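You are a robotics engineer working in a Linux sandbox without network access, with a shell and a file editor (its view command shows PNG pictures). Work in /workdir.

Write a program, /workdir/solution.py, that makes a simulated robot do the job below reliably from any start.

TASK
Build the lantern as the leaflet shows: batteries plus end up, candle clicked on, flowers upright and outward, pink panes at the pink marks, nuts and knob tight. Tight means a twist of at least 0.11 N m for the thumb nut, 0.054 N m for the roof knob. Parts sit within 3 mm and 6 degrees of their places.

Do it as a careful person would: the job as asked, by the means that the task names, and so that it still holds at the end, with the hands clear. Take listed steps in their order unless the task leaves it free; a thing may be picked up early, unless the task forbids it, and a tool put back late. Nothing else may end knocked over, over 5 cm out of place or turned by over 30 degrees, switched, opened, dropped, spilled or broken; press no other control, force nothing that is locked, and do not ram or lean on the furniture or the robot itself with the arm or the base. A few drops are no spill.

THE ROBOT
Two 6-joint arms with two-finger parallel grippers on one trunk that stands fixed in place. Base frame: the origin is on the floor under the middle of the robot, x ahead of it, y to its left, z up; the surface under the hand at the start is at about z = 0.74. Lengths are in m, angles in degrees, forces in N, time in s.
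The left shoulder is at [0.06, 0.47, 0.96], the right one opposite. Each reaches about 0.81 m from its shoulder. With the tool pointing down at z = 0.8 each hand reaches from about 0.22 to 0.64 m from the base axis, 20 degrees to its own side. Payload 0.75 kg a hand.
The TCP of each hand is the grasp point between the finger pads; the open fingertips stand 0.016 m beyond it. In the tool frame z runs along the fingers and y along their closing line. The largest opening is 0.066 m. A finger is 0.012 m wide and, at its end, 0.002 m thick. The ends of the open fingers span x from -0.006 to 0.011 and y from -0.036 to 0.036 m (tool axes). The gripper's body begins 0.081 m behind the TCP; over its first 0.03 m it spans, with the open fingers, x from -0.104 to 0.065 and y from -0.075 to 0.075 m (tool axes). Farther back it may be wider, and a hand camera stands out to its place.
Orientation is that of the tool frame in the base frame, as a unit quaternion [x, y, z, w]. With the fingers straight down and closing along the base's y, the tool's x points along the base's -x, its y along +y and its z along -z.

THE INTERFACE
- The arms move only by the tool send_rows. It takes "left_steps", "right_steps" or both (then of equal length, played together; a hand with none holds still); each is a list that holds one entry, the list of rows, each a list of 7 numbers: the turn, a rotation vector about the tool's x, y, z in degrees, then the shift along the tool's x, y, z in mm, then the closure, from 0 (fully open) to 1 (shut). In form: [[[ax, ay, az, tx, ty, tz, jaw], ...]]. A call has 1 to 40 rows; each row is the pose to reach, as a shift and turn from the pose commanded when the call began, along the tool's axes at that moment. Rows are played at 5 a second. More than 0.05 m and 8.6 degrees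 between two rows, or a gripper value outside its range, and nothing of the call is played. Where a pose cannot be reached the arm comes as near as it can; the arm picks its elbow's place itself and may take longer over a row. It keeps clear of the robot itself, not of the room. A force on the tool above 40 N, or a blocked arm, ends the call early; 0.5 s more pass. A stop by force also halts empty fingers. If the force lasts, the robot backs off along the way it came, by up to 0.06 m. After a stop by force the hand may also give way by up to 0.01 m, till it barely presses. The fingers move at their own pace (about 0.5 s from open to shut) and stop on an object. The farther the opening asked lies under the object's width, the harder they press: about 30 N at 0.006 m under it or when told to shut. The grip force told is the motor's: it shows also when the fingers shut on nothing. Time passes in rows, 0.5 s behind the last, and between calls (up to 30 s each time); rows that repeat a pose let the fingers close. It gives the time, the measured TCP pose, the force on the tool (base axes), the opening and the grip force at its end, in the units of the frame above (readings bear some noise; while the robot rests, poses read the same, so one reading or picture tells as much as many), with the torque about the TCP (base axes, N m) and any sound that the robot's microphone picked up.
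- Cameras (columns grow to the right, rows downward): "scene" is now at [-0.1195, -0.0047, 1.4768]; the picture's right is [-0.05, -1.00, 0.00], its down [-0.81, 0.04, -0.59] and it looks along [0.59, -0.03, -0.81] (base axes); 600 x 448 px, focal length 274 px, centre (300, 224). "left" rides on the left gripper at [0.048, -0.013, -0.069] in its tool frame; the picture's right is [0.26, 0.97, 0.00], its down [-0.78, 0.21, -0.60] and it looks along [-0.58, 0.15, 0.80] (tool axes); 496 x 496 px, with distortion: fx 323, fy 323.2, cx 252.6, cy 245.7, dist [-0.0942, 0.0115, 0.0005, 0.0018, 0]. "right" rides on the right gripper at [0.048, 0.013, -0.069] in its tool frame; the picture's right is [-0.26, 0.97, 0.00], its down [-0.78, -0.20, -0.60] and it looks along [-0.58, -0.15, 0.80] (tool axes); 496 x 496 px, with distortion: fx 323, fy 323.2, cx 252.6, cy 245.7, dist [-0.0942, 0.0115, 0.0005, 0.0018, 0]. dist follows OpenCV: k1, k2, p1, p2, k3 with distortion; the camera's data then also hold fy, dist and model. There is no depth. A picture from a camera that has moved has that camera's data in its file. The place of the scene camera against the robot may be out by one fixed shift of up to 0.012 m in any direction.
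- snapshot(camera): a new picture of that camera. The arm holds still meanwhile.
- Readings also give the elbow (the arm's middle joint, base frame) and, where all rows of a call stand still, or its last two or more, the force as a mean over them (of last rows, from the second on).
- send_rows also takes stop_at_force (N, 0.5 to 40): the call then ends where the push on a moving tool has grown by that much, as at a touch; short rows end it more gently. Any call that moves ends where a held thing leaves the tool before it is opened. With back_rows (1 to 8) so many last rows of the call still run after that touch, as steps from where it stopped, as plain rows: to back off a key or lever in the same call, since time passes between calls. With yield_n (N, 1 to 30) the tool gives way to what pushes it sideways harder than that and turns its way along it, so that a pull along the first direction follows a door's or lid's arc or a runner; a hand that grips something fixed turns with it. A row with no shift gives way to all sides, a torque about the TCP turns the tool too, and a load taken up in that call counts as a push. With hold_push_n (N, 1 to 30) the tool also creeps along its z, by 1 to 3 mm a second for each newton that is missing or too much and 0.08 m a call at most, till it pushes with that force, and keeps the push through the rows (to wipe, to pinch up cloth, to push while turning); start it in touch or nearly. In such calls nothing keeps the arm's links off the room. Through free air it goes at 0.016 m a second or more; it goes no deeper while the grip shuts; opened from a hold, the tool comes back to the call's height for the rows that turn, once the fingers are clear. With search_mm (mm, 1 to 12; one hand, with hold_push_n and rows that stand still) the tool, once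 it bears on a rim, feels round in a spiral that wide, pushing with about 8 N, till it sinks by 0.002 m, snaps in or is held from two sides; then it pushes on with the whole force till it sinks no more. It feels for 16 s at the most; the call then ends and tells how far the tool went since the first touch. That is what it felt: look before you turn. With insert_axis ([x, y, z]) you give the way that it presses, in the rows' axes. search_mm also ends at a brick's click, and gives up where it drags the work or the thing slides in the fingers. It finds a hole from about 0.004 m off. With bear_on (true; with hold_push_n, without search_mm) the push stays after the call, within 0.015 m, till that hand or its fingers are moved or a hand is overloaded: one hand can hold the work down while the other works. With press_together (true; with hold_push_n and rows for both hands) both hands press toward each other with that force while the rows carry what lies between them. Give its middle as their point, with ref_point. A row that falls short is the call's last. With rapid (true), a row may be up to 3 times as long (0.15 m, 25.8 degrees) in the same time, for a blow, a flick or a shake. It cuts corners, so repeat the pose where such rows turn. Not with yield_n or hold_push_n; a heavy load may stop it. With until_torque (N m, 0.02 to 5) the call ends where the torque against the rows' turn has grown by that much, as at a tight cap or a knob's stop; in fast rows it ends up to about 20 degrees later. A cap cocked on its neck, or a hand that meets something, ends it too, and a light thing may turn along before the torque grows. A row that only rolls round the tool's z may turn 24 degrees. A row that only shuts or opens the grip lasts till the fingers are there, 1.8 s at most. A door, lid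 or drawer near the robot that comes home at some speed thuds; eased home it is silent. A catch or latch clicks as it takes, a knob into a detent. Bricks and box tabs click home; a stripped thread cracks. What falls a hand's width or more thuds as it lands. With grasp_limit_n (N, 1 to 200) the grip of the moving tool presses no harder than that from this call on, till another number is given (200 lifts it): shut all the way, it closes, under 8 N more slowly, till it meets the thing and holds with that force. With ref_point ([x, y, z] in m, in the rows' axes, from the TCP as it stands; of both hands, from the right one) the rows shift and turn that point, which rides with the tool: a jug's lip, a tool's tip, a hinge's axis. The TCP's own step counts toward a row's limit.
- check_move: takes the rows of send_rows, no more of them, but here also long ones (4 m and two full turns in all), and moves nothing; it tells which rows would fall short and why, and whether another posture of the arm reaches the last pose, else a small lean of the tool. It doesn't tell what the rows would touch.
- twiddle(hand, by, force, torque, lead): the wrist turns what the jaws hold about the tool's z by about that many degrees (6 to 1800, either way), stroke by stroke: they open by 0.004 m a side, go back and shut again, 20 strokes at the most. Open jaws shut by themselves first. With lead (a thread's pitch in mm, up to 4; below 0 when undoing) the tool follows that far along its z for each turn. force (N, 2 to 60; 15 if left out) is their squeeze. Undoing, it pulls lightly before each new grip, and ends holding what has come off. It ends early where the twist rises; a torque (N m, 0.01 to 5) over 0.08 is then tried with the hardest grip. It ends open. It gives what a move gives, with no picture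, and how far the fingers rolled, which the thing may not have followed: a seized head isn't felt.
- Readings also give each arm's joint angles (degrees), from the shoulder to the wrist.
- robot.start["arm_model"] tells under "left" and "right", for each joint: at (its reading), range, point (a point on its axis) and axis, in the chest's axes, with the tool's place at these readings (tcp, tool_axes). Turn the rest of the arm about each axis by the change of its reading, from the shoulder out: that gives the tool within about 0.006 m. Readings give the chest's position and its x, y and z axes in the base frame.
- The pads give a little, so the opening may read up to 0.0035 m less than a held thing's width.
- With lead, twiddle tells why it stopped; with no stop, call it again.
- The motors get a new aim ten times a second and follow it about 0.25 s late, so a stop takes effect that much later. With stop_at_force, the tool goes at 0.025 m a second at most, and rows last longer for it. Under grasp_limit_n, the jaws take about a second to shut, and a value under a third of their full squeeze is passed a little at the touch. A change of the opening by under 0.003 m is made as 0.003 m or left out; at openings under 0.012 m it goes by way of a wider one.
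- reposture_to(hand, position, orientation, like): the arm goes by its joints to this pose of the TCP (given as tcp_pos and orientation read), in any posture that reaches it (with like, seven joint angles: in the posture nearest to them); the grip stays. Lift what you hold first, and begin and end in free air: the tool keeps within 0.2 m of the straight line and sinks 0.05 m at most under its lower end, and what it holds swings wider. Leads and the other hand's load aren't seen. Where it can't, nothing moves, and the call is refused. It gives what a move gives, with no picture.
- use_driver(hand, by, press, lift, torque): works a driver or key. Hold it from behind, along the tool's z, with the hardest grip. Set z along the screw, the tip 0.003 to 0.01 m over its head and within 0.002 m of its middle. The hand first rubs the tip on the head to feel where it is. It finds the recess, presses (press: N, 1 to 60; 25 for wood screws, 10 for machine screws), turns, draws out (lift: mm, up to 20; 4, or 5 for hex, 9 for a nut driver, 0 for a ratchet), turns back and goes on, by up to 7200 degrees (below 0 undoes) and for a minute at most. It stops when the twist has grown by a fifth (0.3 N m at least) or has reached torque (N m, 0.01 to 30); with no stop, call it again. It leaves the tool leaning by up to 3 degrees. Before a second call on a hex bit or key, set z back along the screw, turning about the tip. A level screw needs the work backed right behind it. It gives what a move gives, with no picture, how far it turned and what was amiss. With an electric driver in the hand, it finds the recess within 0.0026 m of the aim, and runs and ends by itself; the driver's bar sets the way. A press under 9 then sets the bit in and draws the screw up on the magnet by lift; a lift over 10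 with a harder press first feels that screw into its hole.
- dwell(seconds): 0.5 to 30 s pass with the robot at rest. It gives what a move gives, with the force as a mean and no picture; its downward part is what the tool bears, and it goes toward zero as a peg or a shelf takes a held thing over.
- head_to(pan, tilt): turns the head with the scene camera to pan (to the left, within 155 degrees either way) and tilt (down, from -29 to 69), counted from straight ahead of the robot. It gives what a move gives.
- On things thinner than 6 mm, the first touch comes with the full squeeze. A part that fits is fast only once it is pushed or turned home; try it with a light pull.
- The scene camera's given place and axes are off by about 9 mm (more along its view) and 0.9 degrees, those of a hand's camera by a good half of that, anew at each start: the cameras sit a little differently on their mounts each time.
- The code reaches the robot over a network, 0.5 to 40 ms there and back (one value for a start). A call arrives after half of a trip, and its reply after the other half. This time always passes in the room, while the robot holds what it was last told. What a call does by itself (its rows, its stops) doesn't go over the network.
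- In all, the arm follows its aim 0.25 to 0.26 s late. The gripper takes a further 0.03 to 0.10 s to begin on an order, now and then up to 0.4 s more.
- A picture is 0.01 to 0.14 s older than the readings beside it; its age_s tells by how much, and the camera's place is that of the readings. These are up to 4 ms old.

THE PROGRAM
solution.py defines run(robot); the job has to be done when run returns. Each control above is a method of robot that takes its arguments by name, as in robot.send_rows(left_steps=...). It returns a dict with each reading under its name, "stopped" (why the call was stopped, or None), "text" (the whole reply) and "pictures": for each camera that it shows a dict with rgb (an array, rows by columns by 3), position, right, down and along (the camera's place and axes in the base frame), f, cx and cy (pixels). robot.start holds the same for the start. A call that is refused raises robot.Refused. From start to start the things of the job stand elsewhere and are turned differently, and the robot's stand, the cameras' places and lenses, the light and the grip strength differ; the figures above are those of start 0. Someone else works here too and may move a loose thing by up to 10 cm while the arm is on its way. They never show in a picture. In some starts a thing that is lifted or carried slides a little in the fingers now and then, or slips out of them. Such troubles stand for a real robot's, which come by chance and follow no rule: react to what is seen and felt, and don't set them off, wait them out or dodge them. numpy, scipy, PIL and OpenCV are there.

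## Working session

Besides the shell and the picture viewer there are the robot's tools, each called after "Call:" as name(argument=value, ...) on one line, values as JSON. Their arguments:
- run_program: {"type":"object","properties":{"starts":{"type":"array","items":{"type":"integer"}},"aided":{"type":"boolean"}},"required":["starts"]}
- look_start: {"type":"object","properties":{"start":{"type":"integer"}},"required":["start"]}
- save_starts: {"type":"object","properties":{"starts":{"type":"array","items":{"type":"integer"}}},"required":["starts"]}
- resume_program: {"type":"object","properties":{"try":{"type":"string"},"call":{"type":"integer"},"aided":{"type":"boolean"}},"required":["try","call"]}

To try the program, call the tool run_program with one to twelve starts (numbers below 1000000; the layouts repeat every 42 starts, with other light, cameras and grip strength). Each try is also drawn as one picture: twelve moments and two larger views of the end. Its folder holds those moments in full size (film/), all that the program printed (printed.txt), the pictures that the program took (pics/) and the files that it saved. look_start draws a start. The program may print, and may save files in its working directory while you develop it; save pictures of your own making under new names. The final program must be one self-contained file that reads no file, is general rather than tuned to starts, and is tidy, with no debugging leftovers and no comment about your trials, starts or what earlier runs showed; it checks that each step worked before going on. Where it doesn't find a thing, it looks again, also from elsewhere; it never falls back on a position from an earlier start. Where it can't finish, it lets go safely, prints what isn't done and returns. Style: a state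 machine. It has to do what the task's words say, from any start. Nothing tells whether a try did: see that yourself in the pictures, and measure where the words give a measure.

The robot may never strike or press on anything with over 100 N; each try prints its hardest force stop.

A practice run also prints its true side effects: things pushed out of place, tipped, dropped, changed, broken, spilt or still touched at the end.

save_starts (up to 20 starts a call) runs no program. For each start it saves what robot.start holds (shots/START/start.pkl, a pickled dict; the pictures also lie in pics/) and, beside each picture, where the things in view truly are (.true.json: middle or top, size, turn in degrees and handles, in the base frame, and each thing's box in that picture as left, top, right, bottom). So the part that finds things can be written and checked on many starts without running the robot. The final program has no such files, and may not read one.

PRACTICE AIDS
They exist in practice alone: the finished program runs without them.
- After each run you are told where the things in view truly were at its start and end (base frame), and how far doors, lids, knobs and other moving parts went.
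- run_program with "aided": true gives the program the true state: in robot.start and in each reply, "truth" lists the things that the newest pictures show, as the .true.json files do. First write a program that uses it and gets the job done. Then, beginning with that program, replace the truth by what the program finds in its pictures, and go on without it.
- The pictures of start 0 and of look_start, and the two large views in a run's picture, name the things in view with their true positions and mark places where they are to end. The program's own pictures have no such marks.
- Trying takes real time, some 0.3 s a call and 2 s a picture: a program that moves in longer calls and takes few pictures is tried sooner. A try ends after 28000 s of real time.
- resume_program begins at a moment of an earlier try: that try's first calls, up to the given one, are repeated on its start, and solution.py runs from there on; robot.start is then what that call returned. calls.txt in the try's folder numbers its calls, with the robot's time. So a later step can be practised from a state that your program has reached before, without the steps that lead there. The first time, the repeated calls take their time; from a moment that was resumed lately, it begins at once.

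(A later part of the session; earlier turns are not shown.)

```bash
cd /workdir; ls; wc -l src/*.py dev/*.py; ls runs | tail -5; ls runs/029_start4 | tail -20
```

```text
dev
old
pics
runs
shots
solution.py
src
start0
v
   135 src/s00_head.py
    98 src/s10_kinematics.py
   138 src/s20_shape.py
   235 src/s25_parts.py
   186 src/s30_vision.py
   201 src/s50_arm.py
   117 src/s55_cell.py
   132 src/s57_eyes.py
   242 src/s60_plan.py
   306 src/s70_skills.py
    17 dev/cam.py
     1 dev/config.py
    73 dev/ex.py
    26 dev/feas.py
    15 dev/fitarm0.py
    12 dev/fitarm1.py
    42 dev/fitcal.py
    90 dev/fitfinger.py
    82 dev/fitkit.py
     6 dev/fits.py
    18 dev/gripview.py
    85 dev/harness.py
    54 dev/kin.py
    39 dev/meas.py
    21 dev/plantest.py
    14 dev/replay.py
    10 dev/show.py
    37 dev/sol_seq1.py
    45 dev/sol_seq2.py
    27 dev/stiff.py
    10 dev/t.py
    13 dev/t2.py
  2527 total
025_start4
026_start4
027_start4
028_start4
029_start4
look1280l.pkl
look1282l.pkl
look1284l.pkl
look1286l.pkl
look1288l.pkl
look1290l.pkl
look1292l.pkl
look1294l.pkl
look1296l.pkl
look1298l.pkl
look1299r.pkl
look1304l.pkl
look1310l.pkl
look1319r.pkl
look1321l.pkl
look1330r.pkl
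look1331l.pkl
pics
printed.txt
solution.py
```

```bash
cd /workdir; cat src/s00_head.py src/s10_kinematics.py src/s20_shape.py
```

```text
"""Builds the flower lantern with two arms.

Lengths are in mm and angles in radians. Poses are 4x4 matrices in the kit's frame: its origin is
on the mat under the middle of the lantern's base, x points away from the robot and z up.
"""
import itertools

import cv2
import numpy as np
from scipy.spatial import ConvexHull
from scipy.spatial.transform import Rotation

cv2.setNumThreads(1)
DEG = np.pi / 180
UP = np.array([0.0, 0.0, 1.0])
HANDS = ("left", "right")


# ---------------------------------------------------------------- rigid motions

def rot_about(axis, a):
    """Rotation matrices about a coordinate axis, for one angle or an array of them."""
    i, j = (axis + 1) % 3, (axis + 2) % 3
    R = np.zeros(np.shape(a) + (3, 3))
    R[..., axis, axis] = 1
    R[..., i, i] = R[..., j, j] = np.cos(a)
    R[..., j, i] = np.sin(a)
    R[..., i, j] = -R[..., j, i]
    return R


def rot_x(a):
    return rot_about(0, a)


def rot_y(a):
    return rot_about(1, a)


def rot_z(a):
    return rot_about(2, a)


def rot_exp(w):
    return cv2.Rodrigues(np.asarray(w, float))[0]


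def rot_log(R):
    v = 0.5 * np.array([R[2, 1] - R[1, 2], R[0, 2] - R[2, 0], R[1, 0] - R[0, 1]])
    s, c = np.linalg.norm(v), 0.5 * (np.trace(R) - 1)
    if c < -0.9:
        return Rotation.from_matrix(R).as_rotvec()
    return v if s < 1e-9 else v * np.arctan2(s, c) / s


def pose(p=(0, 0, 0), R=np.eye(3)):
    T = np.zeros(np.broadcast_shapes(np.shape(p)[:-1], np.shape(R)[:-2]) + (4, 4))
    T[..., :3, :3], T[..., :3, 3], T[..., 3, 3] = R, p, 1
    return T


def inverse(T):
    return np.linalg.inv(T)


def apply(T, points):
    """Points (or one point) moved by a pose; a stack of poses gives a stack of results."""
    if T.ndim == 2:
        return np.asarray(points) @ T[:3, :3].T + T[:3, 3]
    return np.atleast_2d(points) @ np.swapaxes(T[..., :3, :3], -1, -2) + T[..., None, :3, 3]


def shifted(T, d):
    return pose(T[..., :3, 3] + d, T[..., :3, :3])


def nudged(T, x):
    """T shifted by x[:3] and turned by x[3:] about its own origin, both in the parent's axes."""
    return pose(T[:3, 3] + x[:3], rot_exp(x[3:]) @ T[:3, :3])


def offset(A, B):
    """The x with nudged(B, x) == A."""
    return np.r_[A[:3, 3] - B[:3, 3], rot_log(A[:3, :3] @ B[:3, :3].T)]


def lever(d):
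    """Takes a nudge about one point to the same nudge about a point d farther on."""
    J = np.eye(6)
    J[:3, 3:] = np.cross(np.eye(3), d).T
    return J


def turned(R):
    """Takes a nudge into axes turned by R."""
    return np.kron(np.eye(2), R)


def length(v):
    return np.linalg.norm(v, axis=-1)


def unit(v):
    return v / (length(v)[..., None] + 1e-12)


def wrap(a, period=2 * np.pi):
    return (a + period / 2) % period - period / 2


def angle_between(a, b):
    return np.arccos(np.clip(np.sum(unit(a) * unit(b), -1), -1, 1))


def turn_onto(a, b):
    """The least rotation that takes the direction a to b."""
    axis = np.cross(a, b)
    if length(axis) < 1e-9:
        axis = np.cross(a, [0.3, 0.8, 0.5])
    return rot_exp(unit(axis) * angle_between(a, b))


def aimed(heading, pitch, roll=0.0):
    """Tool axes: from straight down, leant by pitch toward heading and rolled about the fingers."""
    return rot_z(heading) @ rot_y(-pitch) @ rot_z(roll) @ np.diag([-1.0, 1.0, -1.0])


def combinations(*lists):
    """Every choice of one value from each list, as one flat array per list."""
    return [a.ravel() for a in np.meshgrid(*lists, indexing="ij")]


def spread(shift, turn):
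    """A 6x6 covariance from standard deviations in mm and degrees (numbers or triples)."""
    return np.diag(np.r_[np.broadcast_to(shift, 3), np.broadcast_to(turn, 3) * DEG] ** 2)
from s00_head import *


# ---------------------------------------------------------------- kinematics and its calibration

SHOULDER = {"left": np.array([60.0, 470, 960]), "right": np.array([60.0, -470, 960])}
UPPER_ARM, FOREARM, HAND = np.array([59.55, 0, 300]), 300.0, 199.8
FLANGE_TO_TOOL = np.array([[0, 0, 1.0], [0, 1, 0], [-1, 0, 0]])
JOINT_LOW = np.array([-120, -95, 12, -166, 12, -166]) * DEG
JOINT_HIGH = np.array([120, 66, 165, 166, 119, 166]) * DEG


def forward(q):
    """Tool pose in the shoulder's frame, and a point on and the axis of each joint."""
    q = np.asarray(q)
    R1 = rot_z(q[..., 0])
    R3 = R1 @ rot_y(q[..., 1] + q[..., 2] - np.pi / 2)
    R4 = R3 @ rot_x(q[..., 3])
    R6 = R4 @ rot_y(q[..., 4]) @ rot_x(q[..., 5])
    elbow = R1 @ rot_y(q[..., 1]) @ UPPER_ARM
    wrist = elbow + FOREARM * R3[..., 0]
    points = np.stack([0 * elbow, 0 * elbow, elbow, wrist, wrist, wrist], -2)
    axes = np.stack([R1[..., 2], R1[..., 1], R1[..., 1], R3[..., 0], R4[..., 1], R6[..., 0]], -2)
    return pose(wrist + HAND * R6[..., 0], R6 @ FLANGE_TO_TOOL), points, axes


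def backward(T):
    """Joint angles for tool poses in the shoulder's frame, with the wrist bent down; NaN out of reach."""
    R6 = T[..., :3, :3] @ FLANGE_TO_TOOL.T
    wrist = T[..., :3, 3] - HAND * R6[..., 0]
    upper, slant = length(UPPER_ARM), np.arctan2(UPPER_ARM[0], UPPER_ARM[2])
    c = (length(wrist) ** 2 - upper ** 2 - FOREARM ** 2) / (2 * upper * FOREARM)
    bend = np.arccos(np.where(np.abs(c) <= 1, c, np.nan))
    q1 = np.arctan2(wrist[..., 1], wrist[..., 0])
    q2 = np.arctan2(length(wrist[..., :2]), wrist[..., 2]) - np.arctan2(FOREARM * np.sin(bend), upper + FOREARM * c) - slant
    M = np.swapaxes(rot_z(q1) @ rot_y(q2 + bend + slant - np.pi / 2), -1, -2) @ R6
    return np.stack([q1, q2, bend + slant, np.arctan2(M[..., 1, 0], -M[..., 2, 0]),
                     np.arccos(np.clip(M[..., 0, 0], -1, 1)), np.arctan2(M[..., 0, 1], M[..., 0, 2])], -1)


def joint_room(q):
    """By what angle the hand may turn before a joint, or the arm's length, is at its end; negative beyond that."""
    stretch = 3.0 * (0.996 - np.cos((q[..., 2] - 0.196) / 2))
    return np.nan_to_num(np.minimum(np.minimum(q - JOINT_LOW, JOINT_HIGH - q).min(-1), stretch), nan=-9)


def camera_mount(hand):
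    side = 1 if hand == "left" else -1
    axes = np.array([[side * 0.2563, 0.9666, 0], [-0.7757, side * 0.2052, -0.5967], [-0.5766, side * 0.153, 0.8025]])
    u, _, vt = np.linalg.svd(axes.T)
    return pose([47.8, -side * 12.7, -69.3], u @ vt)


class Calibration:
    """Where an arm and its camera truly are for given joint readings.

    Its 18 unknowns are the shoulder's pose, the joints' zeros and the camera's place on the tool.
    """

    DOUBT = np.r_[14, 14, 3, np.array([0.6, 0.6, 1, 1.3, 0.7, 0.4, 3.5, 1.6, 2.2]) * DEG, 4.5, 3.5, 5, np.full(3, 0.35 * DEG)]

    def __init__(self, hand, kit):
        self.shoulder, self.zero, self.mount = inverse(kit) @ pose(SHOULDER[hand]), np.zeros(6), camera_mount(hand)

    def adjust(self, x):
        self.shoulder, self.zero, self.mount = nudged(self.shoulder, x[:6]), self.zero + x[6:12], nudged(self.mount, x[12:])

    def tool(self, q):
        return self.shoulder @ forward(q + self.zero)[0]

    def joints(self, T):
        return backward(inverse(self.shoulder) @ T) - self.zero

    def camera(self, q):
        return self.tool(q) @ self.mount

    def forearm(self, q):
        """The pose of the elbow, with x along the forearm."""
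        _, points, axes = forward(q + self.zero)
        along, across = axes[..., 3, :], axes[..., 2, :]
        return self.shoulder @ pose(points[..., 2, :], np.stack([along, across, np.cross(along, across)], -1))

    def skeleton(self, q):
        """Shoulder, elbow, wrist and the root of the fingers."""
        T, points, _ = forward(q + self.zero)
        line = np.concatenate([points[..., 1:4, :], (T[..., :3, 3] - 90 * T[..., :3, 2])[..., None, :]], -2)
        return apply(self.shoulder, line)

    def by_joints(self, q, point):
        """How the joints nudge the hand about a point."""
        _, points, axes = forward(q + self.zero)
        points, axes = apply(self.shoulder, points), axes @ self.shoulder[:3, :3].T
        return np.c_[np.cross(axes, point - points), axes].T

    def slopes(self, q):
        """How the unknowns nudge the camera."""
        eye = self.camera(q)[:3, 3]
        return np.c_[lever(eye - self.shoulder[:3, 3]), self.by_joints(q, eye), turned(self.tool(q)[:3, :3])]
from s10_kinematics import *


# ---------------------------------------------------------------- shapes

def square(x, y, z, dx, dy):
    return np.array([(x + i * dx / 2, y + j * dy / 2, z) for i, j in ((-1, -1), (1, -1), (1, 1), (-1, 1))], float)


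def ring(x, y, z, r, n):
    a = np.linspace(0, 2 * np.pi, n, endpoint=False)
    return np.c_[x + r * np.cos(a), y + r * np.sin(a), z + 0 * a]


def cuboid(xs, ys, zs):
    return np.array(list(itertools.product(xs, ys, zs)), float)


class Shape:
    """A rigid thing as convex solids (to hide and to hit) and edges (to be seen)."""

    def __init__(self, step=2.0):
        self.step = step
        self.solids, self.rounds = [], []
        self.points, self.tangents = np.zeros((0, 3)), np.zeros((0, 3))
        self.skin = np.zeros((0, 3), np.float32)

    def solid(self, corners, spacing=5.0):
        """Adds a convex solid; points along its sharp ridges join the skin that may touch other things."""
        corners = np.asarray(corners, float)
        hull = ConvexHull(corners)
        planes = np.unique(hull.equations.round(5), axis=0)
        skin = [corners]
        for face, others, normal in zip(hull.simplices, hull.neighbors, hull.equations[:, :3]):
            for k, other in enumerate(others):
                a, b = sorted(np.delete(face, k))
                if normal @ hull.equations[other, :3] < 0.99:
                    n = int(length(corners[a] - corners[b]) / spacing)
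                    skin.append(np.linspace(corners[a], corners[b], n + 2)[1:-1])
        skin = np.unique(np.vstack(skin).round(2), axis=0).astype(np.float32)
        middle = (corners.min(0) + corners.max(0)) / 2
        self.solids.append((planes.astype(np.float32), skin, middle, length(corners - middle).max()))
        self.skin = np.vstack([self.skin, skin])

    def edge(self, points, tangents):
        self.points = np.vstack([self.points, points])
        self.tangents = np.vstack([self.tangents, tangents])

    def line(self, a, b):
        a, b = np.asarray(a, float), np.asarray(b, float)
        n = max(2, round(length(b - a) / self.step))
        self.edge(np.linspace(a, b, n + 2)[1:-1], np.tile(unit(b - a), (n, 1)))

    def loop(self, corners):
        for a, b in zip(corners, np.roll(corners, -1, axis=0)):
            self.line(a, b)

    def circle(self, x, y, z, r):
        points = ring(x, y, z, r, max(12, int(2 * np.pi * r / self.step)))
        self.edge(points, np.cross(UP, points - (x, y, z)) / r)

    def box(self, x, y, z0, z1, dx, dy, edges=True):
        low, high = square(x, y, z0, dx, dy), square(x, y, z1, dx, dy)
        self.solid(np.vstack([low, high]))
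        if edges:
            self.loop(low)
            self.loop(high)
            for a, b in zip(low, high):
                self.line(a, b)

    def barrel(self, x, y, z0, z1, r0, r1=None, rims=(True, True), outline=True):
        r1 = r0 if r1 is None else r1
        n = 6 if max(r0, r1) < 5 else 10 if max(r0, r1) < 15 else 16
        self.solid(np.vstack([ring(x, y, z0, r0, n), ring(x, y, z1, r1, n)]), 8.0)
        for show, r, z in zip(rims, (r0, r1), (z0, z1)):
            if show:
                self.circle(x, y, z, r)
        if outline:
            self.rounds.append((x, y, z0, z1, r0, r1))

    def edges_from(self, eye):
        """All edge samples, with the outlines of round solids as seen from eye."""
        points, tangents = [self.points], [self.tangents]
        for x, y, z0, z1, r0, r1 in self.rounds:
            d = np.hypot(eye[0] - x, eye[1] - y)
            r_eye = r0 + (r1 - r0) * (eye[2] - z0) / (z1 - z0)
            if abs(r_eye) >= d:
                continue
            n = max(2, int(np.hypot(z1 - z0, r1 - r0) / self.step))
            for side in (-1, 1):
                a = np.arctan2(eye[1] - y, eye[0] - x) + side * np.arccos(r_eye / d)
                low, high = (np.array([x + r * np.cos(a), y + r * np.sin(a), z]) for r, z in ((r0, z0), (r1, z1)))
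                points.append(np.linspace(low, high, n + 2)[1:-1])
                tangents.append(np.tile(unit(high - low), (n, 1)))
        return np.vstack(points), np.vstack(tangents)

    def hides(self, eye, points, slack=0.15):
        """Which points lie behind one of the solids, but for one that houses the eye; all in the shape's frame."""
        hidden = np.zeros(len(points), bool)
        rays = points - eye
        sights = unit(rays)
        for planes, _, middle, radius in self.solids:
            d = middle - eye
            near = np.flatnonzero(~hidden & (d @ d - np.maximum(sights @ d, 0) ** 2 < (radius + 2) ** 2))
            start = planes[:, :3] @ eye + planes[:, 3] + slack
            if len(near) and start.max() > 12:
                rate = rays[near] @ planes[:, :3].T
                t = -start / np.where(np.abs(rate) < 1e-9, 1e-9, rate)
                hidden[near] = np.maximum(np.where(rate < 0, t, 0).max(1), 0) < np.minimum(np.where(rate >= 0, t, 1).min(1), 1)
        return hidden


def depth_of(points, planes, T):
    """For each pose in T: how near the points, moved by it, come to the convex solid with these planes."""
    moved = (planes @ T).astype(np.float32)
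    return (moved[..., :3] @ points.T + moved[..., 3:]).max(1).min(1)


def clearance(shape, poses, things, enough=25.0):
    """The least gap between the shape, at each of the poses, and the things [(shape, pose)]; at most enough."""
    poses = np.reshape(poses, (-1, 4, 4))
    gap = np.full(len(poses), enough)
    middles = apply(poses, np.array([s[2] for s in shape.solids]))
    radii = np.array([s[3] for s in shape.solids])
    for other, place in things:
        theirs = apply(place, np.array([s[2] for s in other.solids]))
        rough = length(middles[:, :, None] - theirs) - radii[:, None] - np.array([s[3] for s in other.solids])
        if rough.min() >= enough:
            continue
        T = inverse(place) @ poses
        back = inverse(T)
        for i, j in zip(*np.nonzero(rough.min(0) < enough)):
            mine, solid = shape.solids[i], other.solids[j]
            k = np.flatnonzero((rough[:, i, j] < gap) & (gap > -1))
            k = k[(apply(T[k], mine[2])[:, 0] @ solid[0][:, :3].T + solid[0][:, 3]).max(1) - mine[3] < gap[k]]
            if len(k):
                gap[k] = np.minimum.reduce([gap[k], depth_of(mine[1], solid[0], T[k]), depth_of(solid[1], mine[0], back[k])])
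    return gap
```

```bash
cd /workdir; cat src/s25_parts.py src/s30_vision.py
```

```text
from s20_shape import *


# ---------------------------------------------------------------- the grippers and the kit

FINGERTIP = 15.7
WIDEST = 66.0
TABLE = -11.0
DECK = 21.6
POCKET = DECK - 6
ROD_TOP = 152.8
RODS = [(50.0, 50.0), (50.0, -50.0), (-50.0, 50.0), (-50.0, -50.0)]
MAT = (-205.0, 115.0, -409.0, 390.0)
BORE = 9.5
PAD = np.array([3.3, 0, 9.5])
GRIPPERS = {}


def gripper_shape(hand, gap):
    """The gripper's solids in the tool's frame."""
    key = hand, round(gap * 5) / 5
    if key not in GRIPPERS:
        if len(GRIPPERS) > 80:
            GRIPPERS.clear()
        shape = GRIPPERS[key] = Shape()
        for side in (-1, 1):
            def finger(points):
                return (np.array(points, float) + (0, key[1] / 2, 0)) * (1, side, 1)
            shape.solid(finger([(x, y, FINGERTIP) for x in (-1.7, 8.3) for y in (0, 1.8)]
                               + [(x, y, -51) for x in (-26, 21.5) for y in (6.6, 31)]))
            shape.solid(finger(np.vstack([cuboid((-28, 23), (6.6, 31), (-51, -56)), cuboid((-17, 17), (2, 28), (-82,))])), 7)
        side = -1 if hand == "left" else 1
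        shape.solid(cuboid((-16, 16), (-75, 75), (-104, -81)), 7)
        shape.solid(cuboid((-24, 24), (-32, 32), (-215, -104)), 10)
        shape.solid([(x, y, z) for x, z in ((-104, -86), (-104, -116), (-70, -95), (-24, -122), (-24, -145), (-70, -134))
                     for y in (-23, 23)], 8)
        shape.solid([(x, side * y, z) for x, z in ((16, -88), (46, -69), (65, -80), (65, -90), (50, -102), (16, -102))
                     for y in (0, 27)], 8)
    return GRIPPERS[key]


def finger_edges(gap):
    """The edges of the fingers that their own camera sees."""
    shape = Shape()
    a, b, c, apex = (-1.62, -0.08, 15.6), (8.2, 0.04, 15.8), (8.2, 1.71, 15.8), (1.9, 1.86, -1.84)
    for side in (-1, 1):
        for ends in ((a, b), (a, (-20.14, 5.06, -36.1)), (b, (18.09, 5.55, -36.1)), (c, (18.51, 24.72, -36.1)),
                     (apex, (8.63, 5.32, -36.1)), (apex, (-10.28, 5.17, -36.1))):
            shape.line(*(np.array(ends) + (0, gap / 2, 0)) * (1, side, 1))
    return shape


def forearm_shape():
    shape = Shape()
    shape.solid(cuboid((0, FOREARM), (-34, 34), (-28, 28)), 15)
    return shape


def base_shape():
    """The lantern's base with its pockets, pink marks and rods."""
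    shape = Shape(3.0)
    shape.box(0, 0, 0, DECK, 150, 150)
    shape.loop(square(0, 0, DECK, 25, 43))
    for side in (-1, 1):
        shape.loop(square(side * 67, 0, DECK + 0.2, 10, 50))
    for x, y in RODS:
        shape.loop(square(x, y, DECK, 23.4, 23.4))
        shape.barrel(x, y, DECK, ROD_TOP - 1.5, 2.95, rims=(False, False))
        shape.circle(x, y, ROD_TOP, 1.9)
    return shape


def racks_shape():
    """What is fixed to the mat, and the mat's outline."""
    shape = Shape(2.5)
    shape.box(-150, 0, 0, 13.5, 30, 84)
    for side in (-1, 1):
        shape.circle(-150, side * 25, 13.5, 7.7)
        shape.box(-90, 300 + side * 51.5, 0, 14, 94, 17, edges=False)
    for x, y in itertools.product((3, 73), (-180, -310)):
        shape.box(x, y, 0, 17, 20, 70, edges=False)
    shape.step = 6.0
    shape.loop(square((MAT[0] + MAT[1]) / 2, (MAT[2] + MAT[3]) / 2, 0, MAT[1] - MAT[0], MAT[3] - MAT[2]))
    return shape


def ground_shape():
    shape = Shape()
    shape.solid(cuboid(MAT[:2], MAT[2:], (TABLE, 0)), 1e3)
    shape.solid(cuboid((-500, 500), (-900, 900), (TABLE - 200, TABLE)), 1e4)
    return shape


def holder_shape():
    shape = Shape(1.5)
    shape.box(0, 0, 0, 6, 21.5, 40.5)
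    shape.barrel(0, 0, 6, 9, 27, outline=False)
    shape.box(0, 0, 9, 45.8, 21.8, 40.8)
    for y in (-BORE, BORE):
        shape.circle(0, y, 45.8, 7.8)
    return shape


def battery_shape():
    shape = Shape(1.2)
    shape.barrel(0, 0, 0, 49, 7)
    shape.circle(0, 0, 35, 7)
    return shape


def candle_shape():
    shape = Shape()
    shape.barrel(0, 0, 0, 63.3, 27)
    shape.barrel(0, 0, 63.3, 66, 27, 23.7, rims=(False, True), outline=False)
    shape.barrel(0, 0, 71, 85, 4.4, 0.8, rims=(False, False))
    return shape


def post_shape():
    shape = Shape()
    shape.box(0, 0, 0, 120, 22, 22, edges=False)
    outline = np.vstack([apply(pose(R=rot_z(k * np.pi / 2)), [(11, -11, 0), (11, -2.4, 0), (6, -2.4, 0), (6, 2.4, 0), (11, 2.4, 0)])
                         for k in range(4)])
    for z in (0, 120):
        shape.loop(outline + (0, 0, z))
        shape.circle(0, 0, z, 3.6)
    shape.step = 4.0
    for corner in outline[::5]:
        shape.line(corner, corner + (0, 0, 120))
    return shape


def pane_shape():
    """The flowers are on the face toward -x."""
    shape = Shape(3.0)
    shape.box(0, 0, 0, 113, 3, 87)
    return shape


def frame_shape():
    shape = Shape(3.0)
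    for k, outline in itertools.product(range(4), ([(36, -15), (36, 15), (66, 15), (66, -15)], [(36, 15), (15, 36), (15, 66), (66, 66), (66, 15)])):
        shape.solid(apply(pose(R=rot_z(k * np.pi / 2)), [(x, y, z) for x, y in outline for z in (0, 6)]), 8)
    for z in (0, 6):
        shape.loop(square(0, 0, z, 132, 132))
        shape.circle(0, 0, z, 36)
        for x, y in RODS:
            shape.circle(x, y, z, 3.6)
    return shape


def nut_shape():
    shape = Shape(1.2)
    shape.barrel(0, 0, 0, 2.5, 7, rims=(True, False))
    shape.barrel(0, 0, 2.5, 12, 11.3)
    for z in (0, 12):
        shape.circle(0, 0, z, 3)
    return shape


def roof_shape():
    shape = Shape()
    shape.barrel(0, 0, 0, 5.6, 35, rims=(True, False), outline=False)
    shape.barrel(0, 0, 5.6, 7.8, 46, outline=False)
    shape.barrel(0, 0, 7.8, 27.8, 46, 13.7, rims=(False, False))
    shape.barrel(0, 0, 27.8, 45.6, 13.7)
    shape.barrel(0, 0, 45.6, 54, 2.9, rims=(False, False))
    return shape


def knob_shape():
    shape = Shape(1.2)
    shape.barrel(0, 0, 0, 12, 13)
    shape.barrel(0, 0, 12, 19, 12, 5, rims=(False, False), outline=False)
    return shape


class Kind:
    """A kind of part: its shape, how often it repeats about its z axis, and the ways to hold it."""

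    def __init__(self, name, shape, turns, middle):
        self.name, self.shape, self.turns, self.middle = name, shape, turns, np.array([0, 0, middle])
        self.tools, self.widths, self.costs = np.zeros((0, 4, 4)), np.zeros(0), np.zeros(0)
        low = shape.skin[shape.skin[:, 2] < 0.1]
        self.foot = low[[np.argmax(low @ (np.cos(a), np.sin(a), 0)) for a in (np.arange(4) + 0.4) * np.pi / 2]].astype(float)

    def hold(self, width, points, pitches, heading=0, cost=0.0, axes=np.eye(3)):
        """Adds the grips that have the pads at one of the points and leave the rest of the part alone."""
        k, pitch, roll = combinations(range(len(points)), np.array(pitches) * DEG, (0, np.pi))
        R = axes @ aimed(heading * DEG, pitch, roll)
        tools = pose(np.array(points)[k] - R @ PAD, R)
        tools = tools[clearance(gripper_shape("left", width + 6), tools, [(self.shape, np.eye(4))], 3.0) > 1.5]
        lever_arm = length(apply(tools, PAD)[:, 0, :2])
        self.tools = np.vstack([self.tools, tools])
        self.widths = np.r_[self.widths, np.full(len(tools), width)]
        self.costs = np.r_[self.costs, cost + 0.01 * lever_arm]
        return self

    def variants(self, T):
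        """The poses that look the same as T; for a round part the first has its y axis level."""
        first = np.arctan2(T[2, 1], T[2, 0]) if self.turns > 4 and T[2, 2] < 0.999 else 0
        return T @ pose(R=rot_z(first + np.arange(self.turns) * 2 * np.pi / self.turns))


def on_axis(*heights):
    return [(0, 0, z) for z in heights]


ROUND = 24
FOREARM_SHAPE = forearm_shape()
BASE = Kind("base", base_shape(), 2, 11)
HOLDER = (Kind("battery holder", holder_shape(), 2, 23)
          .hold(21.8, [(0, y, z) for y in (0, -8) for z in (30, 37)], range(-30, 91, 10), 90)
          .hold(40.8, on_axis(30, 37), range(0, 91, 10), 0))
BATTERY = Kind("battery", battery_shape(), ROUND, 25).hold(14, on_axis(40), range(0, 131, 10)).hold(14, on_axis(25, 12), range(60, 181, 15), cost=0.5)
CANDLE = Kind("candle", candle_shape(), ROUND, 35).hold(54, on_axis(52, 40), range(0, 131, 10)).hold(54, on_axis(15), range(90, 181, 15), cost=0.5)
POST = Kind("corner post", post_shape(), 4, 60).hold(22, on_axis(108, 90), range(0, 101, 10)).hold(22, on_axis(60, 25), range(45, 136, 15), cost=0.3)
PANES = [Kind(f"{colour} pane", pane_shape(), 1, 56).hold(3, [(0, y, 103) for y in (-20, 0, 20)], range(-90, 91, 10), 90)
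         .hold(3, [(0, y, z) for y in (-30, 30) for z in (80, 45)], range(-105, 106, 15), 90, 0.3) for colour in ("pink", "blue")]
FRAME = Kind("top frame", frame_shape(), 4, 3).hold(30, [(-51, 0, 3)], range(-50, 51, 10), 90)
NUT = Kind("thumb nut", nut_shape(), ROUND, 7).hold(22.6, on_axis(10), range(0, 61, 10)).hold(22.6, on_axis(7), range(75, 181, 15), cost=0.5)
ROOF = Kind("roof", roof_shape(), ROUND, 15).hold(27.4, on_axis(39), range(0, 71, 10))
KNOB = Kind("roof knob", knob_shape(), ROUND, 9).hold(26, on_axis(9), range(0, 61, 10)).hold(26, on_axis(7), range(75, 181, 15), cost=0.5)


class Part:
    """One loose part: where it was last seen (None if lost), and whether it has been built in."""

    def __init__(self, kind, T):
        self.kind, self.shape, self.pose = kind, kind.shape, T
        self.built = kind is BASE

    @property
    def middle(self):
        return apply(self.pose, self.kind.middle)
from s25_parts import *


# ---------------------------------------------------------------- pictures and edge fitting

class Picture:
    """One camera picture with its lens, and the edge maps that fits are scored on."""

    def __init__(self, data):
        self.rgb = np.ascontiguousarray(data["rgb"])
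        self.size = np.array(self.rgb.shape[1::-1])
        self.focal = np.array([data["f"], data.get("fy", data["f"])], float)
        self.centre = np.array([data["cx"], data["cy"]], float)
        self.dist = np.array(data.get("dist", np.zeros(5)), float)
        u, _, vt = np.linalg.svd(np.array([data["right"], data["down"], data["along"]]).T)
        self.told = pose(1000 * np.array(data["position"]), u @ vt)
        self.smooth = cv2.GaussianBlur(self.rgb.astype(np.float32), (0, 0), 0.7)
        self.gx, self.gy = (cv2.Sobel(self.smooth, -1, i, 1 - i, ksize=3) / 8 for i in (1, 0))
        level = cv2.blur(self.smooth.mean(2), (5, 5))
        self.floor = 1.0 + 1.5 * float(np.median(np.abs(self.gx))) + 0.012 * level
        self.maps = {}

    def project(self, Q):
        """Pixels of points given in the camera's frame."""
        z = np.maximum(Q[..., 2], 1.0)
        x, y = Q[..., 0] / z, Q[..., 1] / z
        k1, k2, p1, p2, k3 = self.dist
        r2 = np.minimum(x * x + y * y, 2.5)
        g = 1 + r2 * (k1 + r2 * (k2 + r2 * k3))
        return self.centre + self.focal * np.stack([x * g + 2 * p1 * x * y + p2 * (r2 + 2 * x * x),
                                                    y * g + p1 * (r2 + 2 * y * y) + 2 * p2 * x * y], -1)

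    def rays(self, pixels):
        K = np.array([[self.focal[0], 0, self.centre[0]], [0, self.focal[1], self.centre[1]], [0, 0, 1]])
        flat = cv2.undistortPointsIter(np.asarray(pixels, float).reshape(-1, 1, 2), K, self.dist, None, None, (3, 20, 1e-9))
        return unit(np.c_[flat[:, 0], np.ones(len(flat))])

    def inside(self, Q, margin=3):
        uv = self.project(Q)
        return (Q[..., 2] > 15) & (uv > margin).all(-1) & (uv < self.size - 1 - margin).all(-1)

    def sample(self, image, uv):
        uv = np.asarray(uv, np.float32)
        return cv2.remap(image, uv[..., 0], uv[..., 1], cv2.INTER_LINEAR, borderMode=cv2.BORDER_REPLICATE)

    def edge_map(self, reach):
        """For 8 directions: how well an edge of that direction passes within reach pixels."""
        if 0 not in self.maps:
            maps = []
            for a in np.arange(8) * np.pi / 8:
                c, s = np.float32(np.cos(a)), np.float32(np.sin(a))
                across, along = (np.sqrt((g * g).mean(2)) for g in (self.gx * c + self.gy * s, self.gy * c - self.gx * s))
                m = np.maximum(across - 1.2 * along, 0) / self.floor
                maps.append(m * m / (1 + m * m))
            self.maps[0] = np.array(maps, np.float32)
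        if reach not in self.maps:
            disc = cv2.getStructuringElement(cv2.MORPH_ELLIPSE, (2 * reach + 1,) * 2)
            wide = [cv2.GaussianBlur(cv2.dilate(m, disc), (0, 0), 0.3 + 0.6 * reach) for m in self.maps[0]]
            self.maps[reach] = np.array([m - 0.6 * cv2.blur(m, (8 * reach + 9,) * 2) for m in wide])
        return self.maps[reach]

    def find_edges(self, uv, normal, reach):
        """The offset along each normal to the best edge nearby, and that edge's weight."""
        steps = np.arange(-np.ceil(reach) - 1, np.ceil(reach) + 1.25, 0.5)
        tangent = normal @ [[0, 1], [-1, 0]]
        at = uv[:, None] + steps[None, :, None] * normal[:, None]
        gx, gy = (sum(self.sample(g, at + k * tangent[:, None]) for k in (-1.2, 0, 1.2)) / 3 for g in (self.gx, self.gy))
        across = np.sqrt(((gx * normal[:, None, :1] + gy * normal[:, None, 1:]) ** 2).mean(2))
        along = np.sqrt(((gx * tangent[:, None, :1] + gy * tangent[:, None, 1:]) ** 2).mean(2))
        strength = np.maximum(across - 1.2 * along, 0)[:, 1:-1] / self.sample(self.floor, at)[:, 1:-1]
        before, here, after = across[:, :-2], across[:, 1:-1], across[:, 2:]
        weight = np.where((here >= before) & (here > after), strength ** 2 / (1 + strength ** 2), 0)
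        merit = weight * (1 + strength) ** 0.3 * np.exp(-0.5 * (steps[1:-1] / (0.6 * reach)) ** 2)
        i, k = np.arange(len(uv)), merit.argmax(1)
        fine = 0.25 * (before[i, k] - after[i, k]) / np.minimum(before[i, k] - 2 * here[i, k] + after[i, k], -1e-6)
        return steps[1:-1][k] + np.clip(fine, -0.25, 0.25), weight[i, k]


class Fit:
    """Fits the pose of a rigid group of shapes to the edges of one or more pictures.

    views: (picture, camera pose, [(shape, pose) that may hide the group]) in one common frame.
    group: [(shape, pose in the group's frame)].
    """

    def __init__(self, views, group):
        self.views, self.group = views, group

    def visible(self, T, limit=900):
        """For each view the edge samples in sight: points and tangents in the group's frame."""
        found = []
        for picture, camera, others in self.views:
            M = inverse(camera) @ T
            eye = inverse(M)[:3, 3]
            parts = [(A, *shape.edges_from(apply(inverse(A), eye))) for shape, A in self.group]
            P = np.vstack([apply(A, p) for A, p, _ in parts])
            D = np.vstack([d @ A[:3, :3].T for A, _, d in parts])
            sight = P - eye
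            span = np.linalg.norm(np.cross(unit(sight), D), axis=1)
            keep = np.flatnonzero(picture.inside(apply(M, P)) & (span > 0.2))
            if len(keep) > 3 * limit:
                keep = keep[np.linspace(0, len(keep) - 1, 3 * limit).astype(int)]
            for shape, A in self.group:
                keep = keep[~shape.hides(apply(inverse(A), eye), apply(inverse(A), P[keep]))]
            for shape, A in others:
                B = inverse(A) @ T
                keep = keep[~shape.hides(apply(B, eye), apply(B, P[keep] - 1.5 * unit(sight[keep])), -0.6)]
            if len(keep) > limit:
                keep = keep[np.linspace(0, len(keep) - 1, limit).astype(int)]
            found.append((P[keep], D[keep]))
        return found

    def linearise(self, T, seen):
        """For each view: pixels, edge normals and d(pixel)/d(nudge of T)."""
        out = []
        for (picture, camera, _), (P, D) in zip(self.views, seen):
            R = camera[:3, :3]
            arm = P @ T[:3, :3].T
            Q = (arm + T[:3, 3] - camera[:3, 3]) @ R
            uv = picture.project(Q)
            slope = np.stack([(picture.project(Q + 0.01 * R[k]) - uv) / 0.01 for k in range(3)], -1)
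            tangent = unit(np.einsum("nij,nj->ni", slope, D @ T[:3, :3].T))
            out.append((uv, tangent @ [[0, 1], [-1, 0]], np.concatenate([slope, np.cross(arm[:, None], slope)], -1)))
        return out

    def search(self, T, cov, keep=4, budget=2500):
        """Poses within about 2.5 sigma of T where many edges of the right direction lie."""
        lines = self.linearise(T, self.visible(T, 160))
        if sum(len(uv) for uv, _, _ in lines) < 12:
            return [T], 1.0
        values, vectors = np.linalg.eigh(cov)
        root = vectors * np.sqrt(np.maximum(values, 0))
        effect = np.vstack([np.einsum("ni,nij->nj", n, J) for _, n, J in lines]) @ root
        _, sizes, axes = np.linalg.svd(effect / np.sqrt(len(effect)), full_matrices=False)
        step = 1.3
        while np.prod(2 * np.floor(2.5 * sizes / step) + 1) > 2 * budget:
            step *= 1.15
        counts = np.floor(2.5 * sizes / step).astype(int)
        if not counts.any():
            return [T], 1.0
        grid = np.array(list(itertools.product(*[np.arange(-c, c + 1) * step / (s + 1e-9) for c, s in zip(counts, sizes)])))
        grid = grid[(grid ** 2).sum(1) < 10]
        moves = grid @ axes @ root.T
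        score = -0.004 * (grid ** 2).sum(1)
        for (picture, _, _), (uv, normal, J) in zip(self.views, lines):
            at = np.rint(uv + (moves @ J.reshape(-1, 6).T).reshape(len(moves), -1, 2)).astype(int)
            at = np.clip(at, 0, picture.size - 1)
            direction = np.rint(np.arctan2(normal[:, 1], normal[:, 0]) * 8 / np.pi).astype(int) % 8
            score += picture.edge_map(int(np.clip(round(0.6 * step), 1, 4)))[direction, at[..., 1], at[..., 0]].sum(1) / len(effect)
        best = []
        while len(best) < keep and score.max() > -1:
            k = score.argmax()
            best.append(nudged(T, moves[k]))
            score[np.linalg.norm((grid - grid[k]) * sizes, axis=1) < 2.1 * step] = -2
        return best, step

    def refine(self, T, prior, cov, reaches):
        """Returns the pose, the information that the pictures gave, and the share of edges found."""
        stiffness = np.linalg.inv(cov)
        info, share, count = np.zeros((6, 6)), 0.0, 0
        for n, reach in enumerate(reaches):
            if n % 3 == 0:
                seen = self.visible(T)
                count = sum(len(P) for P, _ in seen)
                if count < 12:
                    return T, np.zeros((6, 6)), 0.0, count
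            rows = [(np.einsum("ni,nij->nj", normal, J), *view[0].find_edges(uv, normal, reach))
                    for view, (uv, normal, J) in zip(self.views, self.linearise(T, seen)) if len(uv)]
            A, gap, weight = (np.concatenate(part) for part in zip(*rows))
            trust = 4.0 * min(1.0, 60 / count)
            x, away = np.zeros(6), offset(T, prior)
            for _ in range(4):
                w = weight / (1 + ((gap - A @ x) / (0.3 * reach)) ** 2) ** 2
                info = trust * (A.T * w) @ A
                x = np.linalg.solve(info + stiffness, trust * (A.T * w) @ gap - stiffness @ away)
            T = nudged(T, x)
            share = float((weight * np.exp(-0.5 * ((gap - A @ x) / 0.7) ** 2)).mean())
        return T, info, share, count

    def solve(self, prior, cov, keep=4):
        """Searches round the prior and refines; returns (pose, information, share, count)."""
        starts, step = self.search(prior, cov, keep)
        rough = [self.refine(T, prior, cov, (max(3, 1.5 * step), max(3, step), 2.5)) for T in starts]
        stiffness = np.linalg.inv(cov)
        T = max(rough, key=lambda r: r[2] - 0.002 * offset(r[0], prior) @ stiffness @ offset(r[0], prior))[0]
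        return self.refine(T, prior, cov, (2.5, 2, 2, 1.6, 1.6))
```

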